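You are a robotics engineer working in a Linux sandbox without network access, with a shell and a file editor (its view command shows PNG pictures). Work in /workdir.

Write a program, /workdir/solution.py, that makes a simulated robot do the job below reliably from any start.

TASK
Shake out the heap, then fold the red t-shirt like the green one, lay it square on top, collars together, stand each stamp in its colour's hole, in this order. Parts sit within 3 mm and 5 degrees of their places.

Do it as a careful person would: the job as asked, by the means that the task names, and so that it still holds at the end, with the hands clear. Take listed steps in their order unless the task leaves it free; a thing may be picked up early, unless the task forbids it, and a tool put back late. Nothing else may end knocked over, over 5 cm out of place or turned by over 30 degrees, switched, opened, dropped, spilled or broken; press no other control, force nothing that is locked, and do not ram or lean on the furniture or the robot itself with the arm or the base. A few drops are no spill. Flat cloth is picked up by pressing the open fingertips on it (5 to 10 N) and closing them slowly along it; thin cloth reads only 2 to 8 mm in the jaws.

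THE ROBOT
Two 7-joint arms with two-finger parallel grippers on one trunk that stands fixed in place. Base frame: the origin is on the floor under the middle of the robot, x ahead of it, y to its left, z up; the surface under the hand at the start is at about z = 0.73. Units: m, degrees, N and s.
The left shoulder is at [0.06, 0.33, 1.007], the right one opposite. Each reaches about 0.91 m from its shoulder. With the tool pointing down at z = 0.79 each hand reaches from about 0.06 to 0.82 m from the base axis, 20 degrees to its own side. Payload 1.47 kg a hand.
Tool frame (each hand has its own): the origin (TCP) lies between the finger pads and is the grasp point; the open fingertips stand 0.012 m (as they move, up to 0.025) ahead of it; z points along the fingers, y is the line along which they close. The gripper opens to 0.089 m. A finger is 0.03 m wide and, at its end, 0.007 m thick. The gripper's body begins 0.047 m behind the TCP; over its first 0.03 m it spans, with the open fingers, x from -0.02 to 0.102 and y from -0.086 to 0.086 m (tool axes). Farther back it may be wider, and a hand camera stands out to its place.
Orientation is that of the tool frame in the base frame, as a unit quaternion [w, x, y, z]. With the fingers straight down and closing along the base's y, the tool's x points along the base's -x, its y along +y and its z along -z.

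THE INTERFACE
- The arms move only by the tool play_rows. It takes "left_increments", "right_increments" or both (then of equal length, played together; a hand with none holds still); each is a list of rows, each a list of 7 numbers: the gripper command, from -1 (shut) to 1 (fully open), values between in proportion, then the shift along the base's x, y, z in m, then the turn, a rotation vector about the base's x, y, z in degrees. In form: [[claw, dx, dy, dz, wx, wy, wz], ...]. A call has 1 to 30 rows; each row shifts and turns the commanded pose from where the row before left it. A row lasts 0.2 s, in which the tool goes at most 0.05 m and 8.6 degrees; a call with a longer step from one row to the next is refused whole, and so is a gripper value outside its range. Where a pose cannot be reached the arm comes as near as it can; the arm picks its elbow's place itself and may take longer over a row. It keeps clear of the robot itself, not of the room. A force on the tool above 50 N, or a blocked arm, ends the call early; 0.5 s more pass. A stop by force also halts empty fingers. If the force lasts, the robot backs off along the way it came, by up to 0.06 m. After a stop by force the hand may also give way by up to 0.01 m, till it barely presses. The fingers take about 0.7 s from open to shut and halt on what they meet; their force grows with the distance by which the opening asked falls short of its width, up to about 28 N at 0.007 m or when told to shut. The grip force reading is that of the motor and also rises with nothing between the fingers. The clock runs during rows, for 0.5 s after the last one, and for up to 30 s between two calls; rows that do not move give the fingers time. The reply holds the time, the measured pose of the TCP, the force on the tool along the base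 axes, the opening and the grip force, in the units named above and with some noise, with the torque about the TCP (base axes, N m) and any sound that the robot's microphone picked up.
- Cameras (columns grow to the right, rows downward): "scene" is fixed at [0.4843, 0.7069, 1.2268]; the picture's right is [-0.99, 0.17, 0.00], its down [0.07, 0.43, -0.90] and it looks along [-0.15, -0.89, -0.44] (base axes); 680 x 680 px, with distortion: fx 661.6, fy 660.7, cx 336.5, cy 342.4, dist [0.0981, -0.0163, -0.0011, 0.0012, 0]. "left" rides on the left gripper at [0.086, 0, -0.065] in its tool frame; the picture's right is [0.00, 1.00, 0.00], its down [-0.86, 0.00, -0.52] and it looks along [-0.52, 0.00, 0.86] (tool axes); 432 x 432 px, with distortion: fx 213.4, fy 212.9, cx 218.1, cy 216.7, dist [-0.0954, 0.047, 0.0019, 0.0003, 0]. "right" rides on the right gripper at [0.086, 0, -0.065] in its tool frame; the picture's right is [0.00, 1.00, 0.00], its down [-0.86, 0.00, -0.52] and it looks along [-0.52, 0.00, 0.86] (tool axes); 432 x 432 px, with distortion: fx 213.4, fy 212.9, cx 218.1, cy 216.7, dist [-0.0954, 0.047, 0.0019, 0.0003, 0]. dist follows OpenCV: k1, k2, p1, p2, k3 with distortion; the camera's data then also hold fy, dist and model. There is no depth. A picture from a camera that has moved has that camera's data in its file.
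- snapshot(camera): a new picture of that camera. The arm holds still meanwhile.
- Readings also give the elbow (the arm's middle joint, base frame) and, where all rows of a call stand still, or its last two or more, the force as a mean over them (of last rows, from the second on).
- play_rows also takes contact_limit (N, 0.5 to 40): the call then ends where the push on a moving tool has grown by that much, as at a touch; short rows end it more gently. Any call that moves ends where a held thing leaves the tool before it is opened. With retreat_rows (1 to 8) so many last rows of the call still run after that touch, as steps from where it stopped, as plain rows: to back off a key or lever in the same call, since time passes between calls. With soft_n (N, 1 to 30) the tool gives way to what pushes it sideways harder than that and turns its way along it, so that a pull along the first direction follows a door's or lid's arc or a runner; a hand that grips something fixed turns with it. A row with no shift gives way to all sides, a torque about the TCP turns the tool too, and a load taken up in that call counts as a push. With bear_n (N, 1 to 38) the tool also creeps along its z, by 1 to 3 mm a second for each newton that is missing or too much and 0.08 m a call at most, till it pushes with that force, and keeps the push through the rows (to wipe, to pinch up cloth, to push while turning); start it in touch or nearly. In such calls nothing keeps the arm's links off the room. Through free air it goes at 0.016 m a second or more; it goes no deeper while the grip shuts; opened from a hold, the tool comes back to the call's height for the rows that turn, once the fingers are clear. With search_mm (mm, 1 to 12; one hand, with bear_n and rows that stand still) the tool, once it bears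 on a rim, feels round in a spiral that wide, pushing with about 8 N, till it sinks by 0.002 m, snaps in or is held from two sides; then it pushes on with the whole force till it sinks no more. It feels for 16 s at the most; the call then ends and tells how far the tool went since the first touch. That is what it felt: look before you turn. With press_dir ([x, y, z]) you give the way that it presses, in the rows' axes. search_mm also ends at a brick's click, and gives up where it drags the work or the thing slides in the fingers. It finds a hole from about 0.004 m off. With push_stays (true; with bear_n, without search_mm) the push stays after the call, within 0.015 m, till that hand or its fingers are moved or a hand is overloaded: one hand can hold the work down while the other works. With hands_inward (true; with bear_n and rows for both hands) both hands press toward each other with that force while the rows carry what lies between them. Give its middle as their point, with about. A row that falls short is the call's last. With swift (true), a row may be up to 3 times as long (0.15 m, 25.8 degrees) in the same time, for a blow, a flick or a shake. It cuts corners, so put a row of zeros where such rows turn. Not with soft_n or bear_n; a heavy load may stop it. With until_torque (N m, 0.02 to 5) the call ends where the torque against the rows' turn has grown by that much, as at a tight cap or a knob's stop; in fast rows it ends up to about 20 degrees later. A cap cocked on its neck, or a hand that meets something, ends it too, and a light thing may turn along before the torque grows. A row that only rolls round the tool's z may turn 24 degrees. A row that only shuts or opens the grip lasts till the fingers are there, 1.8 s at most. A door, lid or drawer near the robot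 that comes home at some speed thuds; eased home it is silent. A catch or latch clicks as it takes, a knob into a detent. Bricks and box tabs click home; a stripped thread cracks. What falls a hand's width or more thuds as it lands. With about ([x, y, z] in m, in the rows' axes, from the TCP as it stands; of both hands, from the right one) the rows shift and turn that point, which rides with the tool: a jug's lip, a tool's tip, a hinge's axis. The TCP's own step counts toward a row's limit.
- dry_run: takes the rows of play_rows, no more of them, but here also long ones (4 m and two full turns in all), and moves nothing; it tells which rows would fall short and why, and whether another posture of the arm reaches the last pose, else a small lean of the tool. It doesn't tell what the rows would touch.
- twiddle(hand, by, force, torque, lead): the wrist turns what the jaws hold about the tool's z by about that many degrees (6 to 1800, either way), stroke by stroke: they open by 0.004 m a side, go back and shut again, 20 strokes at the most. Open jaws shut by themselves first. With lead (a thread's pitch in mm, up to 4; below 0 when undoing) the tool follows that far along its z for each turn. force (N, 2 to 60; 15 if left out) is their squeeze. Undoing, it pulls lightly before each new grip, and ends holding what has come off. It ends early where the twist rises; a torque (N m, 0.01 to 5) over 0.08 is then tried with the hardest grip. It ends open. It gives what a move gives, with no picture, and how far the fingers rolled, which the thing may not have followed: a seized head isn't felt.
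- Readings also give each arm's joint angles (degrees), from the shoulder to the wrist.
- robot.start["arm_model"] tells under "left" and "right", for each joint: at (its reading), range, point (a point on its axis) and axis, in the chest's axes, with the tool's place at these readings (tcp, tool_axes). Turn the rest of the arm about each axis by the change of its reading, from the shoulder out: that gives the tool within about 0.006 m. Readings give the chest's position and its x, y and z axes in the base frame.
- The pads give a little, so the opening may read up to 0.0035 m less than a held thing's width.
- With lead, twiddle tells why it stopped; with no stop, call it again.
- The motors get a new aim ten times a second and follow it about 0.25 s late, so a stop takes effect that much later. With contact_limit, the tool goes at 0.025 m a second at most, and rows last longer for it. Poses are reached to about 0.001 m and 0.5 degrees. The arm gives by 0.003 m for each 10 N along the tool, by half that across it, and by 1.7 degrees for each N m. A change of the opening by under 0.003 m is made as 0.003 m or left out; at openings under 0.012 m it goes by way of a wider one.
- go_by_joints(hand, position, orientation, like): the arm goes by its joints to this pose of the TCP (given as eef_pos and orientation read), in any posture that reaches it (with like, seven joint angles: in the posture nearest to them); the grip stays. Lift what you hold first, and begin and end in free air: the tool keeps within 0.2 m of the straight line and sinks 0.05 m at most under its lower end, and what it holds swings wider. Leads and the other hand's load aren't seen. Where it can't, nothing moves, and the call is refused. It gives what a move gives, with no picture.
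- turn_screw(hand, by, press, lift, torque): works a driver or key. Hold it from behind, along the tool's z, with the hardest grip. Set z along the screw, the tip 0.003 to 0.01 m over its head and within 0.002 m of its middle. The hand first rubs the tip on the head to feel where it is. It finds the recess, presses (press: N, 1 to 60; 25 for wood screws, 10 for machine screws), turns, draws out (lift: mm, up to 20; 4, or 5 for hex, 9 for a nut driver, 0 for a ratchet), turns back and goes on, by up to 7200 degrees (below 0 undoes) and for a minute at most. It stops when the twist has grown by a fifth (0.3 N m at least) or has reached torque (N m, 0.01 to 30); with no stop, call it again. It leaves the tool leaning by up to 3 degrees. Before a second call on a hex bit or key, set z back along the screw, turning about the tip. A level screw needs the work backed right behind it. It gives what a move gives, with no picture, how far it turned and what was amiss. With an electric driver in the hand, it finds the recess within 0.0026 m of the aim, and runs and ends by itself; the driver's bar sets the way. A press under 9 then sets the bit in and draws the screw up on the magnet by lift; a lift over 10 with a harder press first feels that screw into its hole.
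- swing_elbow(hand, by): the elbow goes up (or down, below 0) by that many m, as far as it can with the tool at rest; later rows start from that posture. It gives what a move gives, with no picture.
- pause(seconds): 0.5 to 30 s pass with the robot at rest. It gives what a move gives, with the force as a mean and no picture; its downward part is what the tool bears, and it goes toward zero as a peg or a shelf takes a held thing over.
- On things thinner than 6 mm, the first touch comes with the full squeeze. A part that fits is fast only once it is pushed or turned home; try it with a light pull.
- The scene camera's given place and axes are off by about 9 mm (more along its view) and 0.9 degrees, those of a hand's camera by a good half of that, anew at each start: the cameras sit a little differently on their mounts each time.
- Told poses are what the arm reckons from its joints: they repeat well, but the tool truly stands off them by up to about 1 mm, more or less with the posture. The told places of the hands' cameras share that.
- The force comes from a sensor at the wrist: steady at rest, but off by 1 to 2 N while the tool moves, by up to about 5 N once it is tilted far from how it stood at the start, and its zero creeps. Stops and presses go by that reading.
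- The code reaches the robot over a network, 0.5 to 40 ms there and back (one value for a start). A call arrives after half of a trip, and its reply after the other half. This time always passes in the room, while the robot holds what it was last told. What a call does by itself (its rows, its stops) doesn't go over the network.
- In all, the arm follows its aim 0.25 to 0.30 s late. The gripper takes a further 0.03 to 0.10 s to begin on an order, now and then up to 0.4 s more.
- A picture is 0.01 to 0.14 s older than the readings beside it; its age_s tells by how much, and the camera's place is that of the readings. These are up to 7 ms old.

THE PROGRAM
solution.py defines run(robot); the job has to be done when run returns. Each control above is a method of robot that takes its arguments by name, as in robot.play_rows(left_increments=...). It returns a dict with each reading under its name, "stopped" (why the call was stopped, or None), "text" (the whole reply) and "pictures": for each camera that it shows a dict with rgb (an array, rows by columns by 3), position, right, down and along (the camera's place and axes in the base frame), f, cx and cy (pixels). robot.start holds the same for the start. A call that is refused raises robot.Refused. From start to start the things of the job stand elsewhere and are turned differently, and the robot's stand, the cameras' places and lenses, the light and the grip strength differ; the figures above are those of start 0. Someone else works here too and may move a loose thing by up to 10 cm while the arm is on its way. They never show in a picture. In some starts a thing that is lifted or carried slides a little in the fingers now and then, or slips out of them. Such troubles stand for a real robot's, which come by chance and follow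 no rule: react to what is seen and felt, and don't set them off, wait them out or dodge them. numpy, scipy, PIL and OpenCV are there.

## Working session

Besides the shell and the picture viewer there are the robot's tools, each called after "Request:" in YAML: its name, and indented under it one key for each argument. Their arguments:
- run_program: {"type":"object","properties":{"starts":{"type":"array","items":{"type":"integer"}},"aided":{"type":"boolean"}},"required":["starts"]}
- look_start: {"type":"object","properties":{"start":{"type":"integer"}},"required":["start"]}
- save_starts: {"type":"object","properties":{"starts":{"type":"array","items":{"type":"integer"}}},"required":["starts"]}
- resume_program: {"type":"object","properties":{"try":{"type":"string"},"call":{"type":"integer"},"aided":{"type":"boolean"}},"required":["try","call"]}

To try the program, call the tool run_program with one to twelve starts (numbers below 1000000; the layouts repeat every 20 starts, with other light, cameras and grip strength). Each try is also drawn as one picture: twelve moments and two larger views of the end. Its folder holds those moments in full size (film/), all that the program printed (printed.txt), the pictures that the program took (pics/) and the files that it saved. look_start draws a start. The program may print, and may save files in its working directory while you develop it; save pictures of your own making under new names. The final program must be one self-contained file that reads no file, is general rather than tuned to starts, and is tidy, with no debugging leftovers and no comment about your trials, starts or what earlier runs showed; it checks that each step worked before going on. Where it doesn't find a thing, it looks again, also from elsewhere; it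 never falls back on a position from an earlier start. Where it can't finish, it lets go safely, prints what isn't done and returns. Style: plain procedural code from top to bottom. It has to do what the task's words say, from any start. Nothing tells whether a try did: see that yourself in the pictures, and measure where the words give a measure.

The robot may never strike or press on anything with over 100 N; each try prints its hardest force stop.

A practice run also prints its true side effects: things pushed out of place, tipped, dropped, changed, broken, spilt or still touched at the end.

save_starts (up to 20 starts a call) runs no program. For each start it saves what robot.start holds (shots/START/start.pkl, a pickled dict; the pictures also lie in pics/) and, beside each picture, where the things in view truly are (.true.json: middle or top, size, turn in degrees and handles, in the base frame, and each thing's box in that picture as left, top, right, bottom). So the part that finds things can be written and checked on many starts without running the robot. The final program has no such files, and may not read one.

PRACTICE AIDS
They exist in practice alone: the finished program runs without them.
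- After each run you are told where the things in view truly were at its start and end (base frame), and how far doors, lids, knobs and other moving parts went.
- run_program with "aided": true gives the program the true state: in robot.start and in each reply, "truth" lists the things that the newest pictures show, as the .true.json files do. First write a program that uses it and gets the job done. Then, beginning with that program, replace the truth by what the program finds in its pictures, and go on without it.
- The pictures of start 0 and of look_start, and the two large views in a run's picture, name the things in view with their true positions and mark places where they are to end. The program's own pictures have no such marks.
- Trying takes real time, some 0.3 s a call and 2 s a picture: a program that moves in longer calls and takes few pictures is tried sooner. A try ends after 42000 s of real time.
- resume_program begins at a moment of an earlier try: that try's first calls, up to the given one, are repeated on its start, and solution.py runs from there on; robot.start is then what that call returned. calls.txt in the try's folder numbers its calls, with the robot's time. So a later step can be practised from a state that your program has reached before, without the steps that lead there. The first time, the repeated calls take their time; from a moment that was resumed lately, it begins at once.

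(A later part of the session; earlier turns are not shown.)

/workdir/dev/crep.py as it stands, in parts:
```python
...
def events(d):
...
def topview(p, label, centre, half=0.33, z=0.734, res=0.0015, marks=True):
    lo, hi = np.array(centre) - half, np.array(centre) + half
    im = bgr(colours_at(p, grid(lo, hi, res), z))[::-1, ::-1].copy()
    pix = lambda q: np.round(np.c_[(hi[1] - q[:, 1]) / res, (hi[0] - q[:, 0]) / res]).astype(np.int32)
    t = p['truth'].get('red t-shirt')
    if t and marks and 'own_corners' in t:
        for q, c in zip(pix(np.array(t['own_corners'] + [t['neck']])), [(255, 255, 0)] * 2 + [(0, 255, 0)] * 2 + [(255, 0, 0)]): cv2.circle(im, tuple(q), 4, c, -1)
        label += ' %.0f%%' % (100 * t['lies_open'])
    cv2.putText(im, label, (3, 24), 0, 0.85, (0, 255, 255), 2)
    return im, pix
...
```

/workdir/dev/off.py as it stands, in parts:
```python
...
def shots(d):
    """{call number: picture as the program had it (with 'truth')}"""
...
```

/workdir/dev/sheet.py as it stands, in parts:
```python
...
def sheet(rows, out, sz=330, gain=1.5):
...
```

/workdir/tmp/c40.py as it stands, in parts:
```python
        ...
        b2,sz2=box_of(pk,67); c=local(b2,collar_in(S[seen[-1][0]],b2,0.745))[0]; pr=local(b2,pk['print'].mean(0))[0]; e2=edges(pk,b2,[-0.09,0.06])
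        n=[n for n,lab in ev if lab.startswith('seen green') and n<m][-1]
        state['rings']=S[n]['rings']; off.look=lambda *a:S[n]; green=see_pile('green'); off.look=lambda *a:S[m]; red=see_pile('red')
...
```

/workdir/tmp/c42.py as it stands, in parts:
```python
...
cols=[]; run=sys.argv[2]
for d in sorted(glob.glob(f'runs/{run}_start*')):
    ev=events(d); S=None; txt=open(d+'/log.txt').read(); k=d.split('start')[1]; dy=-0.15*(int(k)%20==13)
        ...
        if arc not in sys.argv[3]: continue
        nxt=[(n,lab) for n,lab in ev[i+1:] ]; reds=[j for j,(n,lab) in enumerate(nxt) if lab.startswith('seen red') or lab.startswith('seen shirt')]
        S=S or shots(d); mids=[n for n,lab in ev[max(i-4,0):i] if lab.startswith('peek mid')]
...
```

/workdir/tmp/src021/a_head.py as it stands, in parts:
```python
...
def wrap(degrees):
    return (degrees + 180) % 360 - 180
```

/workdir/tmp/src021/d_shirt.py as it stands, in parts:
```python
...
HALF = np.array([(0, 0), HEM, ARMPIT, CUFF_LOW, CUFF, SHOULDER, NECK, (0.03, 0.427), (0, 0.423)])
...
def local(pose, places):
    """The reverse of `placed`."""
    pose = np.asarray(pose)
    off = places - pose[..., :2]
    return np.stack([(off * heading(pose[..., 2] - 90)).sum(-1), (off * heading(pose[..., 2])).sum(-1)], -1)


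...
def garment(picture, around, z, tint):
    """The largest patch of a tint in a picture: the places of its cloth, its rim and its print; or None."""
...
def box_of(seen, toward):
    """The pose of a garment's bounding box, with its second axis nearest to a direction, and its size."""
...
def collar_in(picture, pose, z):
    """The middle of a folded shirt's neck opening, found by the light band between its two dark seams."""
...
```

View /workdir/tmp/a.png

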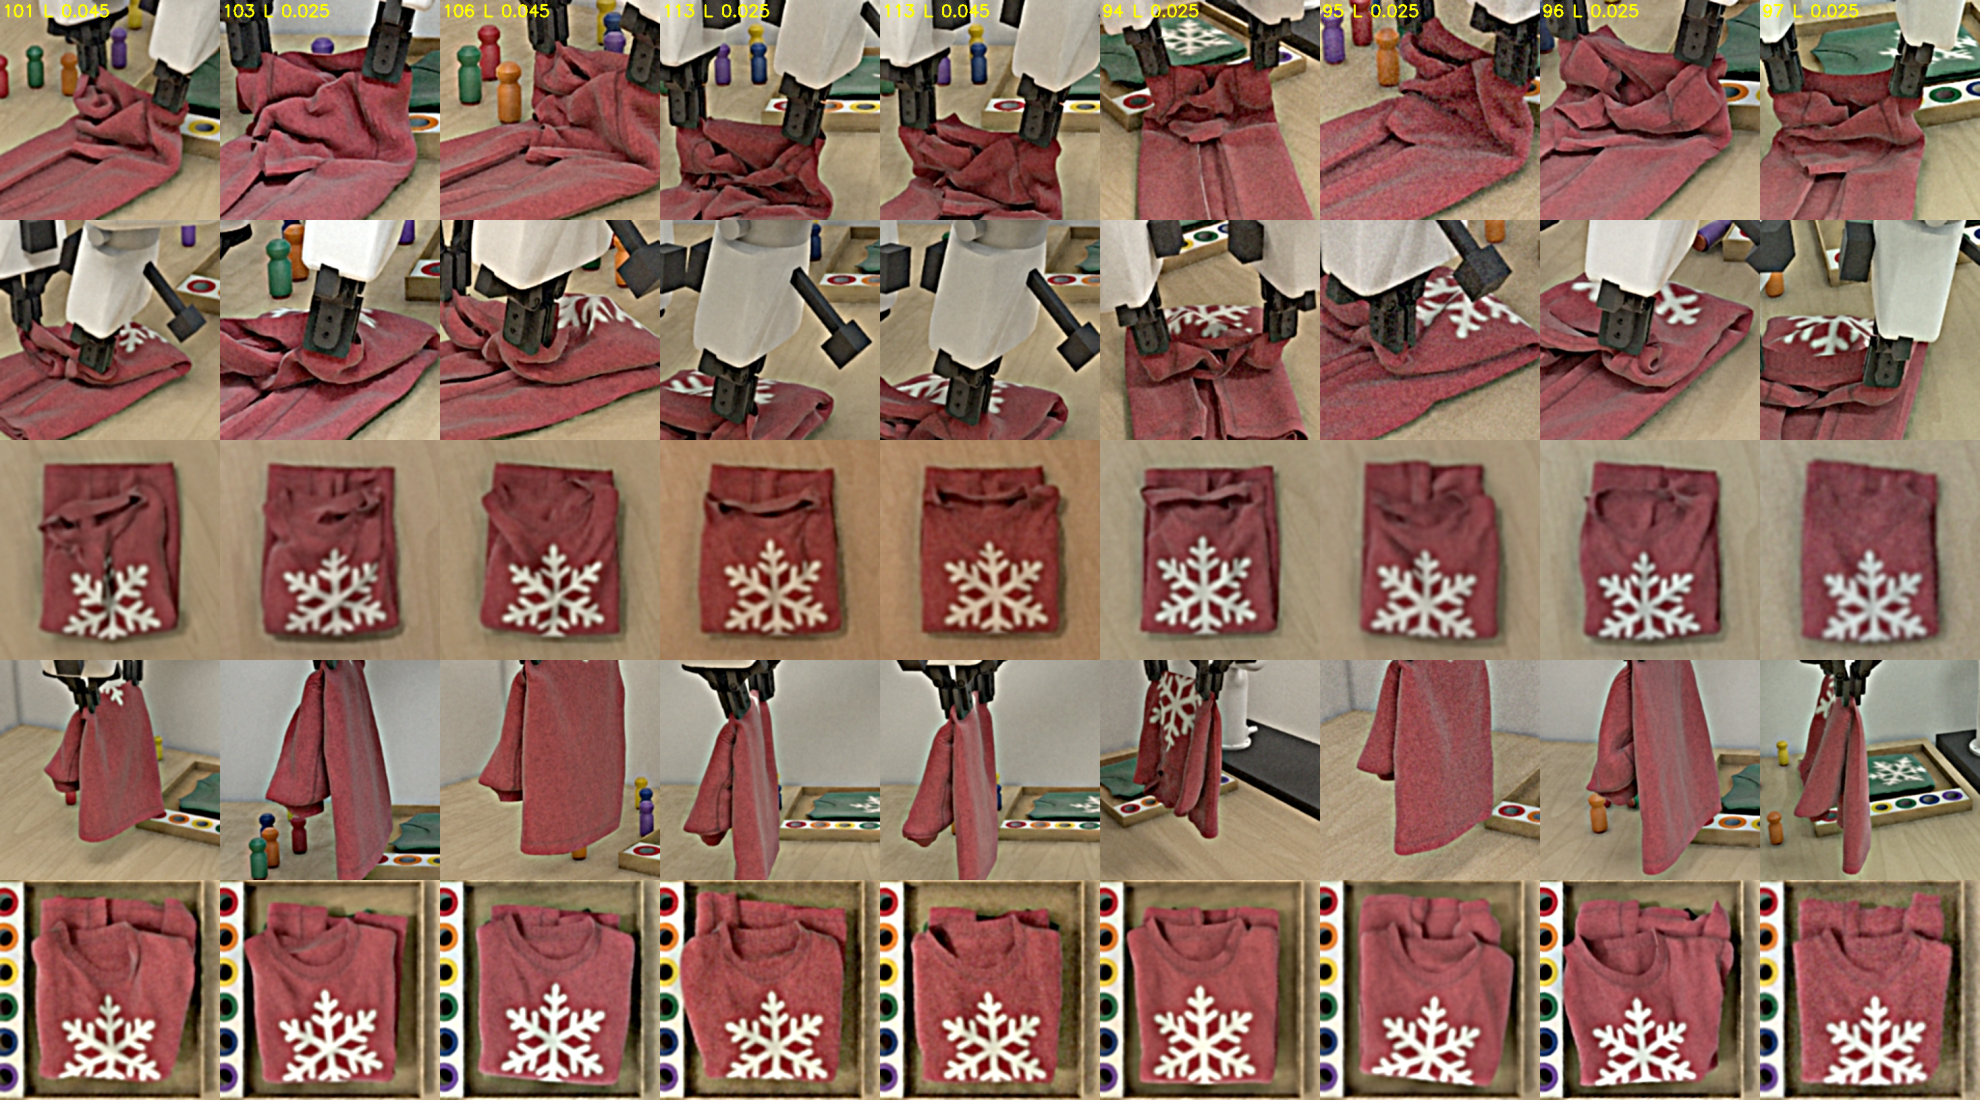

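```bash
cd /workdir; for s in 92 97 99; do echo == $s; grep -h '\* SIDES\|\* FOLDED [12]\|STEP fold' runs/021_start$s/log.txt | cut -c1-200 | sed 's/  \* //' | tail -14; done
cat > tmp/c43.py <<'E'
import sys; sys.path.insert(0,'/workdir/dev')
from crep import *
for d in sorted(glob.glob(f'runs/{sys.argv[1]}_start*')):
    h=None
    for l in open(d+'/log.txt'):
        if '* HALF' in l:
            w=l.split(); arc=w[2]; st=w[3]; v=[float(x) for x in re.findall(r'-?\d+\.\d*',l.split(st,1)[1])]; h=np.array(v[:3]); span,draw=v[-2:]
        if 'FOLDED 3' in l and h is not None:
            v=[float(x) for x in re.findall(r'-?\d+\.\d*',l)]; c=local(h,np.array(v[:2]))
            print(d[-9:],arc,st,'end',h,'draw %.3f span %.3f'%(draw,span),'fold at %.3f far end at %.3f'%(c[1]+v[4]/2-draw,c[1]-v[4]/2-draw),'across %.3f turn %.1f'%(c[0],wrap(v[2]-h[2]))); h=None
E
python3 tmp/c43.py 021 | sort -k2,2
cat > tmp/c44.py <<'E'
import sys; sys.path.insert(0,'/workdir/dev')
from crep import *
rows=[]
for a in sys.argv[2:]:
    rl,i=a.split(':'); run,k=rl.split('/'); d=f'runs/{run}_start{k}'; S=shots(d)
    ev=[e for e in events(d) if e[1].startswith('seen shirt')]
    f=[j for j,e in enumerate(ev) if e[1].startswith('seen shirt fold') and not ev[j-1][1].startswith('seen shirt fold')][int(i)]
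    row=[]
    for n,lab in ev[f-1:f+2]:
        im=topview(S[n],f'{k}#{n} '+lab[11:],(0.54,0.2),0.3,res=0.001)[0]; im=np.uint8(255*(im/255.)**0.65)
        grey=cv2.GaussianBlur(im,(0,0),1.2).astype(float); row.append(np.uint8(np.clip(grey+1.5*(grey-cv2.GaussianBlur(grey,(0,0),8)),0,255)))
    rows.append(row)
sheet(rows,'tmp/a.png',int(sys.argv[1]))
E
python3 tmp/c44.py 400 021/92:1 021/97:2 021/99:0
```

```text
== 92
SIDES 0.2489 -0.1832 [0.1447 0.1452 0.1487 0.1551]
SIDES 0.2511 -0.1626 [0.1555 0.1527 0.1499 0.1479]
STEP fold True
FOLDED 1 [   0.6473    0.3894 -113.1824] 0.0039610164 [-0.0054 -0.001   0.0008  0.0042  0.0045  0.0018 -0.    ]
STEP fold True
FOLDED 2 (array([  0.5624,   0.1949, 250.4702]), array([0.1833, 0.4446])) [0.0029 0.0063 0.01   0.0115 0.0107 0.0128 0.0073] 0
SIDES 0.2453 -0.1759 [0.1431 0.1442 0.145  0.1461]
SIDES 0.246 -0.1508 [0.1486 0.1487 0.147  0.1406]
SIDES 0.2446 -0.1526 [0.1488 0.141  0.1339 0.1308]
SIDES 0.2531 -0.1614 [0.1523 0.1489 0.1448 0.1414]
STEP fold True
FOLDED 1 [   0.6538    0.393  -110.5053] 0.002224022 [-0.0233 -0.0116 -0.0051  0.0021  0.0048  0.0064  0.0113]
== 97
SIDES 0.2508 -0.1915 [0.1577 0.1568 0.1571 0.1578]
SIDES 0.2493 -0.1603 [0.128  0.1303 0.1336 0.1339]
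STEP fold True
FOLDED 1 [   0.6672    0.3803 -112.5103] 0.0020289957 [-0.0088 -0.0014  0.0045  0.0056  0.0052  0.0026  0.0019]
STEP fold True
FOLDED 2 (array([   0.574 ,    0.1837, -112.5671]), array([0.1743, 0.4435])) [-0.0056  0.0014  0.0073  0.0088  0.0048  0.0017  0.0007] 0
SIDES 0.2545 -0.1659 [0.1281 0.1288 0.1305 0.1277]
STEP fold True
FOLDED 1 [   0.6692    0.3851 -116.6231] 0.0027183031 [-0.0035  0.0037  0.0074  0.0074  0.0066  0.004  -0.0022]
STEP fold True
FOLDED 2 (array([   0.5661,    0.1959, -117.2669]), array([0.1721, 0.4377])) [-0.0113  0.0003  0.0039  0.0065  0.0039  0.0048 -0.0006] 0
SIDES 0.2537 -0.2018 [0.1532 0.1513 0.1515 0.1523]
STEP fold True
FOLDED 1 [   0.6692    0.4082 -121.6757] 0.0026229983 [-0.0007  0.0028  0.0056  0.0091  0.0126  0.0182  0.024 ]
== 99
STEP fold True
FOLDED 1 [   0.6399    0.3885 -107.6029] 0.0034546459 [-0.0058  0.001   0.0058  0.0061  0.0034  0.0019  0.0004]
STEP fold True
FOLDED 2 (array([  0.5762,   0.1838, 254.7548]), array([0.1975, 0.4468])) [-0.0149 -0.0054  0.0003  0.0028  0.0085  0.0123  0.0331] 0
SIDES 0.2575 -0.1564 [0.1408 0.1348 0.133  0.1345]
STEP fold True
FOLDED 1 [   0.6624    0.3876 -114.4247] 0.0035099783 [-0.0051 -0.0038  0.0022  0.0026  0.0013  0.0016  0.0037]
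STEP fold True
FOLDED 2 (array([  0.5617,   0.1955, 245.641 ]), array([0.1756, 0.4441])) [-0.016  -0.0079  0.0019  0.0029  0.0019  0.0063  0.0108] 0
SIDES 0.2573 -0.1644 [0.1352 0.1347 0.1324 0.131 ]
STEP fold True
FOLDED 1 [   0.6778    0.3893 -116.38  ] 0.0028214175 [-0.0005  0.0011  0.0054  0.0079  0.0059  0.003  -0.0017]
STEP fold True
FOLDED 2 (array([   0.5744,    0.198 , -116.5397]), array([0.1745, 0.4419])) [-0.0018  0.0027  0.0053  0.0098  0.0053  0.0027  0.0035] 0
1_start92 H 0.025 end [  0.4829  -0.0176 249.0343] draw 0.141 span 0.439 fold at -0.183 far end at -0.407 across -0.002 turn -0.4
1_start94 H 0.025 end [   0.4954   -0.0295 -112.1129] draw 0.128 span 0.443 fold at -0.185 far end at -0.417 across -0.004 turn -2.1
1_start94 H 0.045 end [  0.4683  -0.0109 247.1321] draw 0.144 span 0.441 fold at -0.184 far end at -0.405 across -0.003 turn -1.7
1_start95 H 0.025 end [   0.4536    0.0013 -116.0351] draw 0.148 span 0.443 fold at -0.181 far end at -0.405 across 0.007 turn 4.3
1_start95 H 0.025 end [  0.5083  -0.0243 250.8305] draw 0.141 span 0.441 fold at -0.183 far end at -0.410 across -0.014 turn -0.8
1_start97 H 0.045 end [   0.4613    0.0037 -117.2669] draw 0.141 span 0.438 fold at -0.182 far end at -0.420 across 0.008 turn 2.1
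1_start98 H 0.025 end [   0.4535   -0.0059 -116.8937] draw 0.138 span 0.444 fold at -0.178 far end at -0.395 across -0.001 turn 3.1
1_start98 H 0.025 end [   0.4676   -0.0078 -114.8447] draw 0.142 span 0.443 fold at -0.183 far end at -0.396 across -0.004 turn -1.4
1_start99 H 0.025 end [   0.4736    0.0014 -116.5397] draw 0.145 span 0.442 fold at -0.178 far end at -0.390 across 0.001 turn -0.9
1_start99 H 0.045 end [  0.4722  -0.0077 245.641 ] draw 0.146 span 0.444 fold at -0.185 far end at -0.406 across -0.010 turn -2.5
_start101 H 0.045 end [   0.4579    0.0028 -117.2869] draw 0.143 span 0.441 fold at -0.178 far end at -0.407 across 0.001 turn 3.3
_start103 H 0.025 end [   0.4637   -0.011  -115.5504] draw 0.135 span 0.441 fold at -0.181 far end at -0.412 across -0.012 turn -1.0
_start105 H 0.045 end [   0.4685   -0.006  -114.0716] draw 0.147 span 0.443 fold at -0.191 far end at -0.418 across 0.003 turn 0.3
_start105 H 0.045 end [  0.4843  -0.0131 247.3334] draw 0.141 span 0.439 fold at -0.180 far end at -0.402 across -0.005 turn -1.3
_start106 H 0.025 end [   0.4711   -0.0064 -114.9981] draw 0.142 span 0.441 fold at -0.179 far end at -0.393 across 0.001 turn 1.6
_start106 H 0.045 end [   0.4621   -0.0167 -116.5566] draw 0.123 span 0.439 fold at -0.180 far end at -0.405 across -0.010 turn -1.0
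1_start94 L 0.025 end [   0.4525    0.0022 -116.3041] draw 0.177 span 0.442 fold at -0.231 far end at -0.447 across -0.004 turn -1.3
1_start95 L 0.025 end [   0.4857   -0.0146 -113.7289] draw 0.170 span 0.444 fold at -0.229 far end at -0.457 across -0.002 turn 0.6
1_start96 L 0.025 end [  0.5181  -0.0409 252.9655] draw 0.161 span 0.444 fold at -0.230 far end at -0.454 across -0.001 turn 1.8
1_start97 L 0.025 end [   0.4866   -0.0201 -112.5671] draw 0.168 span 0.444 fold at -0.229 far end at -0.458 across -0.011 turn 0.7
_start101 L 0.045 end [  0.4791  -0.0216 250.6685] draw 0.175 span 0.443 fold at -0.231 far end at -0.454 across -0.010 turn -5.7
_start103 L 0.025 end [  0.524   -0.0325 255.4781] draw 0.170 span 0.438 fold at -0.230 far end at -0.449 across -0.002 turn 0.2
_start106 L 0.045 end [  0.4847  -0.0201 250.3256] draw 0.176 span 0.444 fold at -0.233 far end at -0.454 across -0.003 turn 1.3
_start113 L 0.025 end [  0.4989  -0.0235 250.7494] draw 0.167 span 0.437 fold at -0.222 far end at -0.440 across -0.003 turn 0.3
_start113 L 0.045 end [  0.4907  -0.0092 249.9284] draw 0.182 span 0.439 fold at -0.229 far end at -0.442 across -0.002 turn -0.2
```

View /workdir/tmp/a.png

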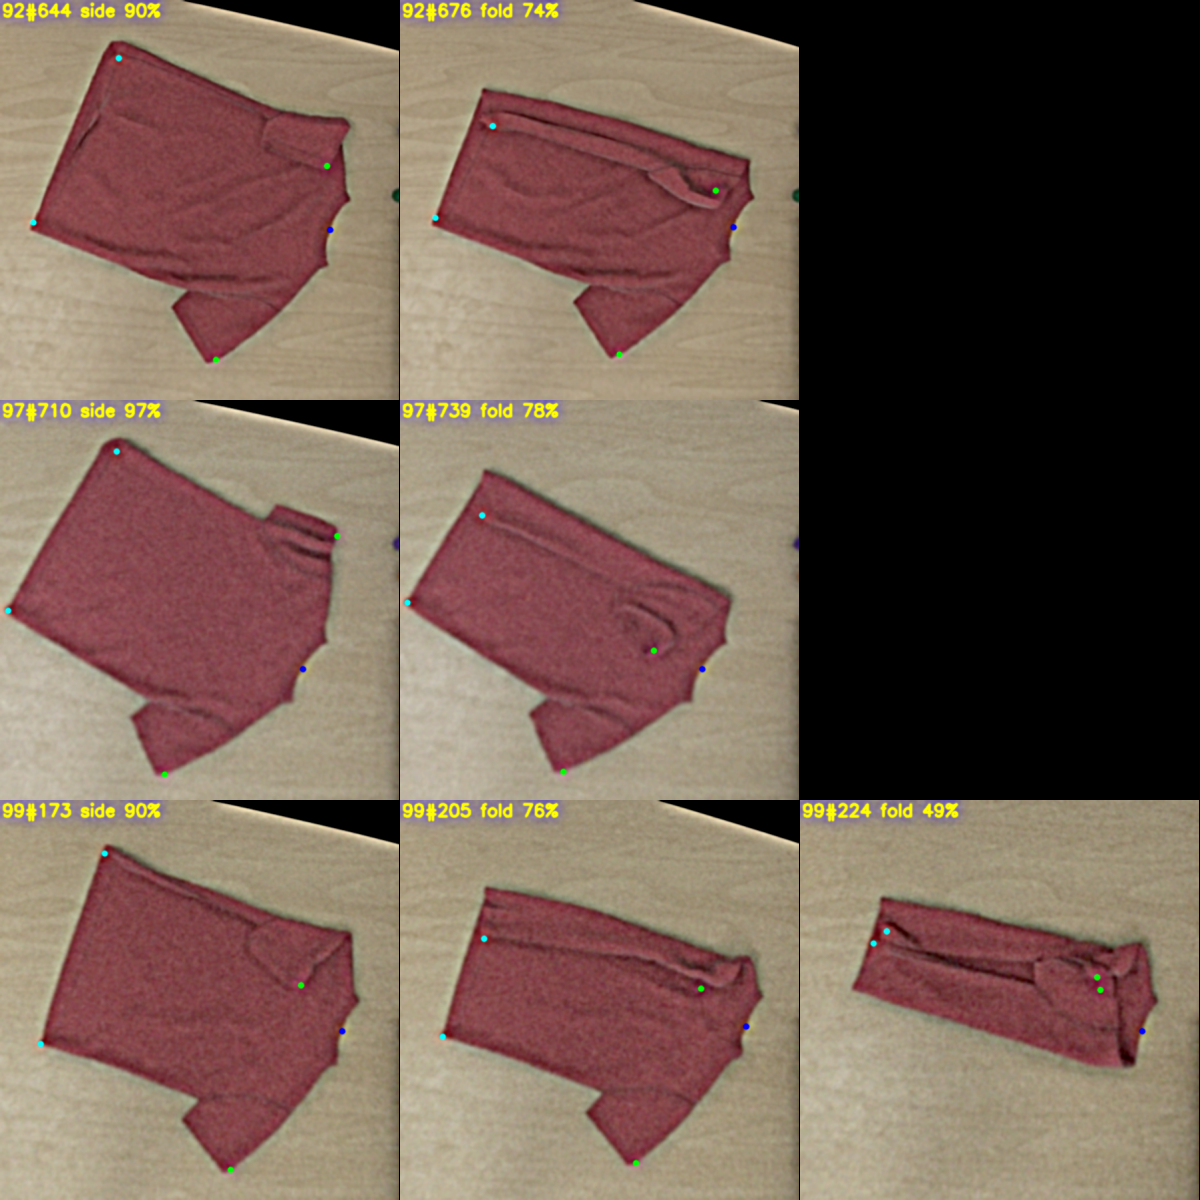

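```bash
cd /workdir; grep -h -A1 'SEEN red' runs/021_start101/log.txt | cut -c1-700 | head -3; cat > tmp/c45.py <<'E'
import sys; sys.path.insert(0,'/workdir/dev')
from crep import *
for run in sys.argv[1:]:
  for d in sorted(glob.glob(f'runs/{run}_start*')):
    ev=events(d); reds=[n for n,lab in ev if lab.startswith('seen red')]
    if not reds: continue
    S=shots(d); laid=re.findall(r'LAID \[(.*?)\]',open(d+'/log.txt').read())
    for n,l in zip(reds,laid):
        p=S[n]; gn=[m for m,lab in ev if lab.startswith('seen green') and m<n][-1]; c=np.mean(list(p['rings'].values()),0)-(0,0.14)
        out=[]
        for q,tint,z in ((p,'red',0.772),(S[gn],'green',0.745)):
            g=garment(q,c,z,tint); g['pose'],g['size']=box_of(g,0); g['collar']=collar_in(q,g['pose'],z); out.append(g)
        r,g=out; t=p['truth'].get('red t-shirt'); P0=g['pose']
        rim=local(r['pose'],r['rim']); col=local(r['pose'],r['collar'])
        tops=[rim[np.abs(rim[:,0]-col[0]-a)<0.004,1].max(initial=0)-col[1] for a in (-0.065,-0.03,0,0.03,0.065)]
        s=''
        if t: 
            hem=np.array(t['own_corners'])[:2,0].max(); s='hem-neck %+.3f neck y %+.3f x %.3f size %s'%(hem-t['neck'][0],t['neck'][1]-P0[1],t['neck'][0],t.get('size'))
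        print(d[5:].replace('_start','/').ljust(8),'f %.2f'%max(map(float,l.split())),'col %+.3f %+.3f'%tuple(local(P0,r['collar'])),'own %+.3f'%col[0],'tops',np.round(tops,3),'print-top %.3f'%(rim[:,1].max()-local(r['pose'],r['print'].mean(0))[1]),s)
E
python3 tmp/c45.py 021
```

```text
  * SEEN red
  * TRUE {'centre': [0.359, -0.27, 0.77], 'corners': [[0.261, -0.346, 0.767], [0.475, -0.364, 0.752], [0.483, -0.179, 0.76], [0.263, -0.18, 0.772]], 'top_z': 0.808, 'own_corners': [[0.48, -0.24, 0.765], [0.484, -0.338, 0.761], [0.407, -0.319, 0.792], [0.378, -0.3, 0.76]], 'lies_open': 0.29, 'neck': [0.442, -0.243, 0.769]}
--
021/101  f 1.20 col -0.019 +0.090 own -0.026 tops [0.021 0.024 0.028 0.028 0.026] print-top 0.192 hem-neck +0.042 neck y +0.025 x 0.442 size None
021/101  f 0.92 col -0.005 +0.108 own -0.004 tops [-0.006 -0.009 -0.009 -0.003 -0.002] print-top 0.160 hem-neck -0.020 neck y +0.006 x 0.467 size None
021/103  f 1.14 col -0.019 +0.073 own -0.014 tops [0.014 0.036 0.032 0.019 0.025] print-top 0.177 hem-neck +0.043 neck y +0.028 x 0.432 size None
021/103  f 1.46 col -0.005 +0.111 own -0.020 tops [-0.014 -0.019 -0.016 -0.005 -0.002] print-top 0.162 hem-neck -0.015 neck y +0.006 x 0.464 size None
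021/105  f 2.47 col -0.035 +0.104 own -0.040 tops [-0.015 -0.002  0.005  0.015  0.006] print-top 0.161 hem-neck -0.023 neck y +0.056 x 0.471 size None
021/105  f 1.36 col -0.018 +0.104 own -0.024 tops [-0.014 -0.012 -0.013 -0.001 -0.002] print-top 0.158 hem-neck -0.022 neck y +0.019 x 0.459 size None
021/106  f 0.77 col +0.002 +0.096 own +0.010 tops [ 0.008  0.007 -0.002  0.001 -0.002] print-top 0.165 hem-neck +0.006 neck y +0.002 x 0.463 size None
021/106  f 0.98 col +0.008 +0.073 own +0.002 tops [0.031 0.03  0.029 0.026 0.025] print-top 0.168 hem-neck +0.025 neck y +0.004 x 0.446 size None
021/106  f 1.19 col -0.024 +0.104 own -0.016 tops [-0.005 -0.004 -0.005  0.001  0.   ] print-top 0.158 hem-neck +0.002 neck y +0.024 x 0.466 size None
021/113  f 1.48 col -0.009 +0.078 own +0.000 tops [0.044 0.036 0.033 0.029 0.026] print-top 0.190 hem-neck +0.049 neck y +0.022 x 0.443 size None
021/113  f 1.06 col -0.014 +0.072 own -0.008 tops [0.032 0.033 0.019 0.025 0.028] print-top 0.175 hem-neck +0.016 neck y +0.024 x 0.449 size None
021/92   f 2.35 col -0.014 +0.085 own -0.032 tops [0.013 0.019 0.019 0.03  0.023] print-top 0.163 hem-neck -0.018 neck y +0.019 x 0.471 size None
021/94   f 2.25 col -0.045 +0.110 own -0.046 tops [-0.037 -0.011 -0.011  0.001  0.005] print-top 0.160 hem-neck -0.020 neck y +0.043 x 0.469 size None
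021/94   f 1.73 col +0.003 +0.095 own -0.002 tops [0.016 0.017 0.01  0.013 0.008] print-top 0.160 hem-neck -0.027 neck y -0.005 x 0.475 size None
021/94   f 0.99 col -0.016 +0.078 own -0.006 tops [0.029 0.025 0.028 0.022 0.024] print-top 0.174 hem-neck +0.026 neck y +0.021 x 0.445 size None
021/95   f 3.45 col -0.016 +0.099 own -0.018 tops [ 0.001 -0.002  0.002  0.002 -0.006] print-top 0.154 hem-neck +0.000 neck y +0.042 x 0.462 size None
021/95   f 1.21 col +0.009 +0.070 own +0.002 tops [0.051 0.047 0.047 0.043 0.043] print-top 0.194 hem-neck +0.053 neck y +0.004 x 0.430 size None
021/95   f 1.16 col -0.023 +0.090 own -0.018 tops [0.004 0.005 0.009 0.015 0.01 ] print-top 0.161 hem-neck -0.015 neck y +0.028 x 0.465 size None
021/96   f 1.45 col -0.029 +0.070 own -0.028 tops [0.024 0.044 0.044 0.037 0.035] print-top 0.191 hem-neck +0.047 neck y +0.043 x 0.431 size None
021/97   f 1.26 col +0.002 +0.073 own +0.002 tops [0.043 0.039 0.03  0.032 0.047] print-top 0.195 hem-neck +0.053 neck y +0.008 x 0.431 size None
021/97   f 1.31 col +0.012 +0.097 own +0.010 tops [ 0.006  0.005  0.004  0.007 -0.004] print-top 0.161 hem-neck -0.013 neck y -0.005 x 0.469 size None
021/98   f 0.83 col -0.015 +0.105 own -0.008 tops [-0.01  -0.011 -0.01  -0.    -0.005] print-top 0.164 hem-neck +0.003 neck y +0.022 x 0.459 size None
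021/98   f 3.49 col -0.009 +0.089 own -0.030 tops [0.006 0.011 0.014 0.023 0.019] print-top 0.170 hem-neck -0.009 neck y +0.019 x 0.468 size None
021/99   f 1.46 col +0.004 +0.087 own -0.008 tops [0.018 0.016 0.013 0.021 0.009] print-top 0.157 hem-neck -0.028 neck y +0.006 x 0.468 size None
021/99   f 1.03 col -0.020 +0.105 own -0.020 tops [-0.007 -0.006 -0.002  0.008  0.007] print-top 0.169 hem-neck -0.004 neck y +0.020 x 0.469 size None
```

```bash
cd /workdir; wc -l src/*; cat src/a_head.py src/b_motion.py
```

```text
   57 src/a_head.py
  267 src/b_motion.py
  206 src/c_see.py
  175 src/d_shirt.py
  443 src/e_cloth.py
  231 src/f_stamps.py
   37 src/g_main.py
 1416 total
"""Shake out a t-shirt, fold it, lay it on the folded one and stand the stamps in their holes.

A hand's state is (x, y, z, yaw, lean x, lean y, opening): the hand's camera looks toward
`yaw`, the fingers close across that direction and point `lean` degrees off straight down.
"""
import time
from itertools import zip_longest

import cv2
import numpy as np
from scipy.ndimage import map_coordinates
from scipy.optimize import least_squares, linear_sum_assignment
from scipy.spatial.distance import cdist
from scipy.spatial.transform import Rotation

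HANDS = ('left', 'right')
DOWN = np.diag([-1.0, 1.0, -1.0])
TABLE = 0.73
WIDE = 0.0888
HOME = {'left': (0.44, 0.40, 1.10), 'right': (0.52, -0.27, 1.12)}
CAMERA = np.array([0.086, 0, -0.065])

STRIP_Z = TABLE + 0.024
RING_RADIUS = 0.020
RING_PITCH = 0.0462
STAMP_RADIUS = 0.011
STAMP_HEIGHT = 0.056

# Shares of red, green and blue under white light: the six colours, the tray's card and the table.
COLOURS = ('red', 'orange', 'yellow', 'green', 'blue', 'purple')
TINTS = np.array([(0.572, 0.209, 0.219), (0.551, 0.302, 0.147), (0.475, 0.401, 0.124), (0.270, 0.417, 0.313),
                  (0.261, 0.303, 0.436), (0.333, 0.233, 0.434), (0.447, 0.345, 0.208)])
WOOD = np.array([0.383, 0.338, 0.279])

state = {}


def unit(v):
    return np.asarray(v, float) / max(np.linalg.norm(v), 1e-9)


def length(v):
    return np.linalg.norm(v, axis=-1)


def angle(v):
    return float(np.degrees(np.arctan2(v[1], v[0])))


def heading(degrees):
    return np.stack([np.cos(np.radians(degrees)), np.sin(np.radians(degrees))], -1)


def wrap(degrees):
    return (degrees + 180) % 360 - 180


# ---------------------------------------------------------------- moving

def at(xy=None, z=None, yaw=None, lean=None, width=None):
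    """A hand's state; what is left out stays as it was."""
    s = np.full(7, np.nan)
    for place, value in ((slice(0, 2), xy), (2, z), (3, yaw), (slice(4, 6), lean), (6, width)):
        if value is not None:
            s[place] = value
    return s


def filled(first, *changes):
    """The states that follow from a first one by a series of changes."""
    states = [first]
    for change in changes:
        states.append(np.where(np.isnan(change), states[-1], change))
    return np.array(states)


def frame(s):
    lean = Rotation.from_rotvec(s[..., [5, 4, 4]] * [1, -1, 0], degrees=True)
    return (lean * Rotation.from_rotvec(s[..., 3:4] * [0, 0, 1], degrees=True)).as_matrix() @ DOWN


def reading(hand, name):
    return np.array(state['reply'][hand + '_' + name], float)


def tool_axes(hand):
    return Rotation.from_quat(np.roll(reading(hand, 'orientation'), -1)).as_matrix()


def measured(hand, near):
    """The state that the hand reads, with the opening and the nearest yaw of `near`."""
    axes = tool_axes(hand)
    lean = unit(axes[:2, 2]) * np.degrees(np.arccos(np.clip(-axes[2, 2], -1, 1)))
    level = Rotation.from_rotvec([-lean[1], lean[0], 0], degrees=True).apply(axes[:, 0])
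    return np.array([*reading(hand, 'eef_pos'), near[3] + wrap(angle(-level) - near[3]), *lean, near[6]])


def call(name, **arguments):
    state['reply'] = getattr(state['robot'], name)(**arguments)
    return state['reply']


def go(*legs, **options):
    """Moves along straight legs, each {hand: state}; tells whether the end was reached.

    A leg may also give its least number of `rows`, or the longest `step` of a row.
    """
    hands = [h for h in HANDS if any(h in leg for leg in legs)]
    track = {h: [state['aim'][h]] for h in hands}
    for leg in legs:
        ends = {h: filled(track[h][-1], leg.get(h, at())) for h in hands}
        step = leg.get('step', 0.048)
        need = max(max(length((b - a)[:3]) / step, length((b - a)[3:6]) / (160 * max(step, 0.048))) for a, b in ends.values())
        rows = max(leg.get('rows', 1), int(np.ceil(need)))
        for h, (a, b) in ends.items():
            track[h] += list(np.linspace(a, b, rows + 1)[1:])
    for first in range(0, len(track[hands[0]]) - 1, 30):
        part = {h: np.array(track[h][first:first + 31]) for h in hands}
        rows = {}
        for h, s in part.items():
            turns = Rotation.from_matrix(frame(s[1:]) @ frame(s[:-1]).transpose(0, 2, 1)).as_rotvec(degrees=True)
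            rows[h + '_increments'] = np.c_[np.clip(2 * s[1:, 6] / WIDE - 1, -1, 1), np.diff(s[:, :3], axis=0), turns].tolist()
        reply = call('play_rows', **rows, **options)
        short = bool(reply['stopped']) or 'out of reach' in reply['text']
        for h, s in part.items():
            nearest = s[np.argmin(length(s[:, :3] - reading(h, 'eef_pos')))]
            state['aim'][h] = measured(h, nearest) if short else s[-1]
        if short:
            return False
    return True


def shoulder(hand):
    return np.array(state['model'][hand]['point'][0]) + state['chest']


def reach_lean(hand, xy, z):
    """The least lean, away from the shoulder or toward it, at which the arm reaches a place with ease."""
    away = np.asarray(xy) - shoulder(hand)[:2]
    leans = np.arange(-30.0, 65.0)
    cos, sin = heading(leans).T
    out = length(away) - 0.076 * cos - 0.247 * sin
    wrist = np.hypot(out, z - shoulder(hand)[2] + 0.247 * cos - 0.076 * sin)
    return unit(away) * leans[np.argmin(np.maximum(wrist - 0.61, 0) + np.maximum(0.16 - out, 0) + 1e-5 * np.abs(leans))]


# ---------------------------------------------------------------- choosing postures

TOOL_BALLS = np.array([[0, 0, -0.25], [0, 0, -0.17], [0, 0, -0.10], [0, 0.045, -0.06], [0, -0.045, -0.06], [0.088, 0, -0.078],
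                       [-0.036, 0, -0.085], [0, 0, 0]])
BALL_RADII = np.array([0.08, 0.065, 0.06, 0.08, 0.06, 0.05, 0.05, 0.045, 0.045, 0.042, 0.03, 0.03, 0.03, 0.028, 0.025])
ELBOW_TO_WALL = 0.14
ARM_TO_ARM = 0.01
SWIVELS = (0, 14, -14, 28, -28, 42, -42, 58, -58)
SWING = np.array([0.06, 0.15, 0.3, 0.5, 0.7, 0.85, 0.94, 1.0])
CLEAR_Z = TABLE + 0.14


def arm_pose(hand, joints):
    """For many sets of joint angles: the TCP, the tool's axes and each joint's point and axis."""
    model = state['model'][hand]
    axes, origin = np.tile(np.eye(3), (len(joints), 1, 1)), np.tile(state['chest'], (len(joints), 1))
    points, directions = [], []
    for point, axis, change in zip(np.array(model['point']), np.array(model['axis']), (joints - model['at']).T):
        points.append(axes @ point + origin)
        directions.append(axes @ axis)
        axes = axes @ Rotation.from_rotvec(np.outer(change, axis), degrees=True).as_matrix()
        origin = points[-1] - axes @ point
    return axes @ model['tcp'] + origin, axes @ np.array(model['tool_axes']).T, np.stack(points, 1), np.stack(directions, 1)


def step_toward(hand, joints, states):
    """One least-norm step of the joints toward the states, as the robot's own solver takes it."""
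    tcp, axes, points, directions = arm_pose(hand, joints)
    jacobian = np.concatenate([np.cross(directions, tcp[:, None] - points), directions], 2)
    error = np.c_[states[:, :3] - tcp, Rotation.from_matrix(frame(states) @ axes.transpose(0, 2, 1)).as_rotvec()]
    push = np.linalg.solve(jacobian.transpose(0, 2, 1) @ jacobian + 1e-4 * np.eye(6), error[..., None])
    return joints + np.clip(np.degrees(jacobian @ push)[..., 0], -30, 30)


def postures(hand, states, swivels):
    """The joint angles that reach the states with the elbow swung aside by so many degrees."""
    signs = np.array([1, 1, 1] if hand == 'right' else [-1, 1, -1])
    bearings = np.array([angle(s[:2] - shoulder(hand)[:2]) for s in states])
    joints = np.tile([0.0, 10, 0, 105, 0, 85, 0], (len(states), 1))
    joints[:, 0], joints[:, 6] = signs[0] * bearings, signs[0] * wrap(bearings + 180 - states[:, 3])
    for _ in range(6):
        joints = step_toward(hand, joints * [1, 1, 0, 1, 1, 1, 1], states)
    line = arm_pose(hand, joints)[2][:, 5] - shoulder(hand)
    swing = Rotation.from_rotvec(line * (swivels / length(line))[:, None], degrees=True)
    upper = (swing * Rotation.from_euler('ZYZ', signs * joints[:, :3], degrees=True)).as_euler('ZYZ', degrees=True)
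    upper = signs * wrap(np.where(np.abs(wrap(upper[:, :1] - bearings[:, None])) > 90, upper * (1, -1, 1) + (180, 0, 180), upper))
    for rounds in range(9):
        joints = step_toward(hand, np.c_[upper, joints[:, 3:]] if rounds < 5 else joints, states)
    return wrap(joints)


def arm_balls(hand, joints):
    """Balls that cover the arm, and the room (m) left to the wall, the table, the robot's own parts and the arm's limits."""
    tcp, axes, points, directions = arm_pose(hand, joints)
    top, elbow, wrist = points[:, 1], points[:, 3], points[:, 5]
    links = np.stack([(top + elbow) / 2, elbow, elbow - 0.06 * directions[:, 3], (2 * elbow + wrist) / 3, (elbow + 2 * wrist) / 3,
                      wrist - 0.045 * directions[:, 5], wrist + 0.045 * directions[:, 5]], 1)
    balls = np.concatenate([links, tcp[:, None] + TOOL_BALLS @ axes.transpose(0, 2, 1)], 1)
    low, high = np.array(state['model'][hand]['range']).T
    return balls, np.min([(balls[..., 1] - BALL_RADII).min(1) - state['wall'],
                          (balls[..., 2] - BALL_RADII)[:, :-1].min(1) - TABLE,
                          (length(balls[..., :2]) - BALL_RADII).min(1),
                          (length(balls[:, 9:, :2] - shoulder(hand)[:2]) - BALL_RADII[9:]).min(1) - 0.06,
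                          0.003 * (np.minimum(joints - low, high - joints).min(1) - 5),
                          0.643 - length(wrist - top)], 0)


def rehearse_swing(hand, start, end):
    """The balls along the joints' straight ways between postures, and the least room on each way."""
    start, end = np.broadcast_arrays(start, end)
    balls, room = arm_balls(hand, (start + (end - start) * SWING[:, None, None]).reshape(-1, 7))
    balls, room = balls.reshape(len(SWING), len(start), -1, 3), room.reshape(len(SWING), -1)
    first, tips = arm_pose(hand, start)[0], balls[:, :, -1]
    astray = length(tips - first - (tips[-1] - first) * SWING[:, None, None])
    height = (balls[..., 2] - BALL_RADII).min(2) - TABLE - STAMP_HEIGHT
    sinking = np.minimum(first[:, 2], tips[-1, :, 2]) - tips[..., 2]
    return list(balls), np.min([room + 0.01 * (1 - SWING[:, None]), 0.2 - astray, height, 0.045 - sinking], (0, 1))


def home(hand):
    """The state and the posture in which a hand waits."""
    s = at(HOME[hand][:2], HOME[hand][2], 180, (0, 0), WIDE)
    return s, postures(hand, s[None], np.zeros(1))[0]


def clear_of_work(hand, s):
    """The state near `s` from which a hand can swing home."""
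    return np.r_[s[0], np.clip(s[1], HOME[hand][1] - 0.68, HOME[hand][1] + 0.68), max(s[2], CLEAR_Z), s[3:]]


def rehearse(hand, ways):
    """Tries each way with the arm's model, from several postures, with the swings to it and home again.

    Gives for each trial: the way's number, the first posture, the balls along it and the least room.
    """
    number = np.repeat(np.arange(len(ways)), len(SWIVELS))
    states = np.array([[*way, clear_of_work(hand, way[-1])] for way in ways])[number]
    first = joints = postures(hand, states[:, 0], np.tile(SWIVELS, len(ways)))
    coming, room = rehearse_swing(hand, reading(hand, 'joint angles'), first)
    track = []
    for a, b in zip(states.transpose(1, 0, 2), states.transpose(1, 0, 2)[1:]):
        steps = int(max(length((b - a)[:, :3]).max() / 0.1, length((b - a)[:, 3:6]).max() / 24)) + 1
        for quarter in np.array_split(np.linspace(a, b, 4 * steps + 1)[1:], 4):
            for between in quarter:
                before, joints = joints, step_toward(hand, joints, between)
                singular = np.hypot(np.sin(np.radians(joints[:, 1])), np.cos(np.radians(joints[:, 2])))
                room = np.min([room, 0.005 * (20 - np.abs(joints - before).max(1)), 0.15 * (singular - 0.2)], 0)
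            balls, free = arm_balls(hand, joints)
            room = np.min([room, free, 0.5 * (balls[:, 1, 1] - state['wall'] - ELBOW_TO_WALL)], 0)
            track.append(balls)
    leaving, free = rehearse_swing(hand, joints, home(hand)[1])
    # The left arm comes first and leaves last.
    if hand == 'left':
        track = coming + coming[-1:] * len(SWING) + track + track[-1:] * len(SWING) + leaving
    else:
        track = coming[:1] * len(SWING) + coming + track + leaving + leaving[-1:] * len(SWING)
    return number, first, np.stack(track, 1), np.minimum(room, free)


def best_plan(ways, costs=None):
    """Of each hand's possible ways (rows of states, all equally long) the roomiest set.

    Gives its room and {hand: (way, first posture)}; a hand without ways keeps still.
    """
    trials = {}
    for h in HANDS:
        if h in ways:
            number, first, balls, room = rehearse(h, ways[h])
            worth = np.minimum(room, 0.04) + 0.05 * room - 2e-5 * np.abs(first - reading(h, 'joint angles'))[:, :3].max(1)
            worth -= (np.asarray(costs[h])[number] if costs else 0) + (room < 0)
            ranks = np.argsort(np.argsort(-worth.reshape(-1, len(SWIVELS)), 1), 1).ravel()
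            keep = np.argsort(0.01 * ranks - worth)[:70 if len(ways) == 2 else 300]
            trials[h] = number[keep], first[keep], balls[keep], room[keep], worth[keep]
        else:
            trials[h] = None, None, arm_balls(h, reading(h, 'joint angles')[None])[0][None], np.ones(1), np.zeros(1)
    left, right = trials['left'], trials['right']
    gaps = np.inf
    for a, b in zip_longest(left[2].swapaxes(0, 1), right[2].swapaxes(0, 1), fillvalue=min(left[2], right[2], key=np.size)[:, 0]):
        gaps = np.minimum(gaps, cdist(a.reshape(-1, 3), b.reshape(-1, 3)))
    gaps = gaps.reshape(len(left[2]), len(BALL_RADII), len(right[2]), -1) - BALL_RADII - BALL_RADII[:, None, None]
    apart = gaps.min((1, 3)) - ARM_TO_ARM
    worth = left[4][:, None] + right[4] + np.minimum(apart, 0.04) + 0.05 * apart - (apart < 0)
    picks = dict(zip(HANDS, np.unravel_index(np.argmax(worth), worth.shape)))
    room = min(apart[picks['left'], picks['right']], *(trials[h][3][picks[h]] for h in HANDS))
    state['worth'] = worth.max()
    return room, {h: (np.array(ways[h][trials[h][0][picks[h]]]), trials[h][1][picks[h]]) for h in ways}


def swing(hand, s, joints):
    """Takes an arm by its joints to a state; tells whether it got there in the posture asked."""
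    try:
        reply = call('go_by_joints', hand=hand, position=s[:3].tolist(), like=joints.tolist(),
                     orientation=np.roll(Rotation.from_matrix(frame(s)).as_quat(), 1).tolist())
    except state['robot'].Refused:
        return False
    s = np.r_[s[:6], state['aim'][hand][6]]
    state['aim'][hand] = measured(hand, s) if reply['stopped'] else s
    return not reply['stopped'] and length(reading(hand, 'elbow') - arm_pose(hand, joints[None])[2][0, 3]) < 0.03


def begin_plan(plan):
    """Sets the fingers and swings the arms to the first states of their ways."""
    openings = {h: at(width=way[0, 6]) for h, (way, _) in plan.items() if abs(way[0, 6] - state['aim'][h][6]) > 0.003}
    if openings:
        go(openings)
    return all(swing(h, plan[h][0][0], plan[h][1]) for h in HANDS if h in plan)


def go_home(*hands):
    """Lifts the hands clear of the table and swings the arms home, the right one first."""
    clear = {h: clear_of_work(h, state['aim'][h]) for h in hands}
    if any(length(s - state['aim'][h]) > 0.005 for h, s in clear.items()):
        go({h: at(z=s[2]) for h, s in clear.items()}, clear)
    for hand in sorted(hands, reverse=True):
        for z in (TABLE + 0.22, TABLE + 0.3, HOME[hand][2]):
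            if swing(hand, *home(hand)):
                break
            go({hand: at(z=z)})
```

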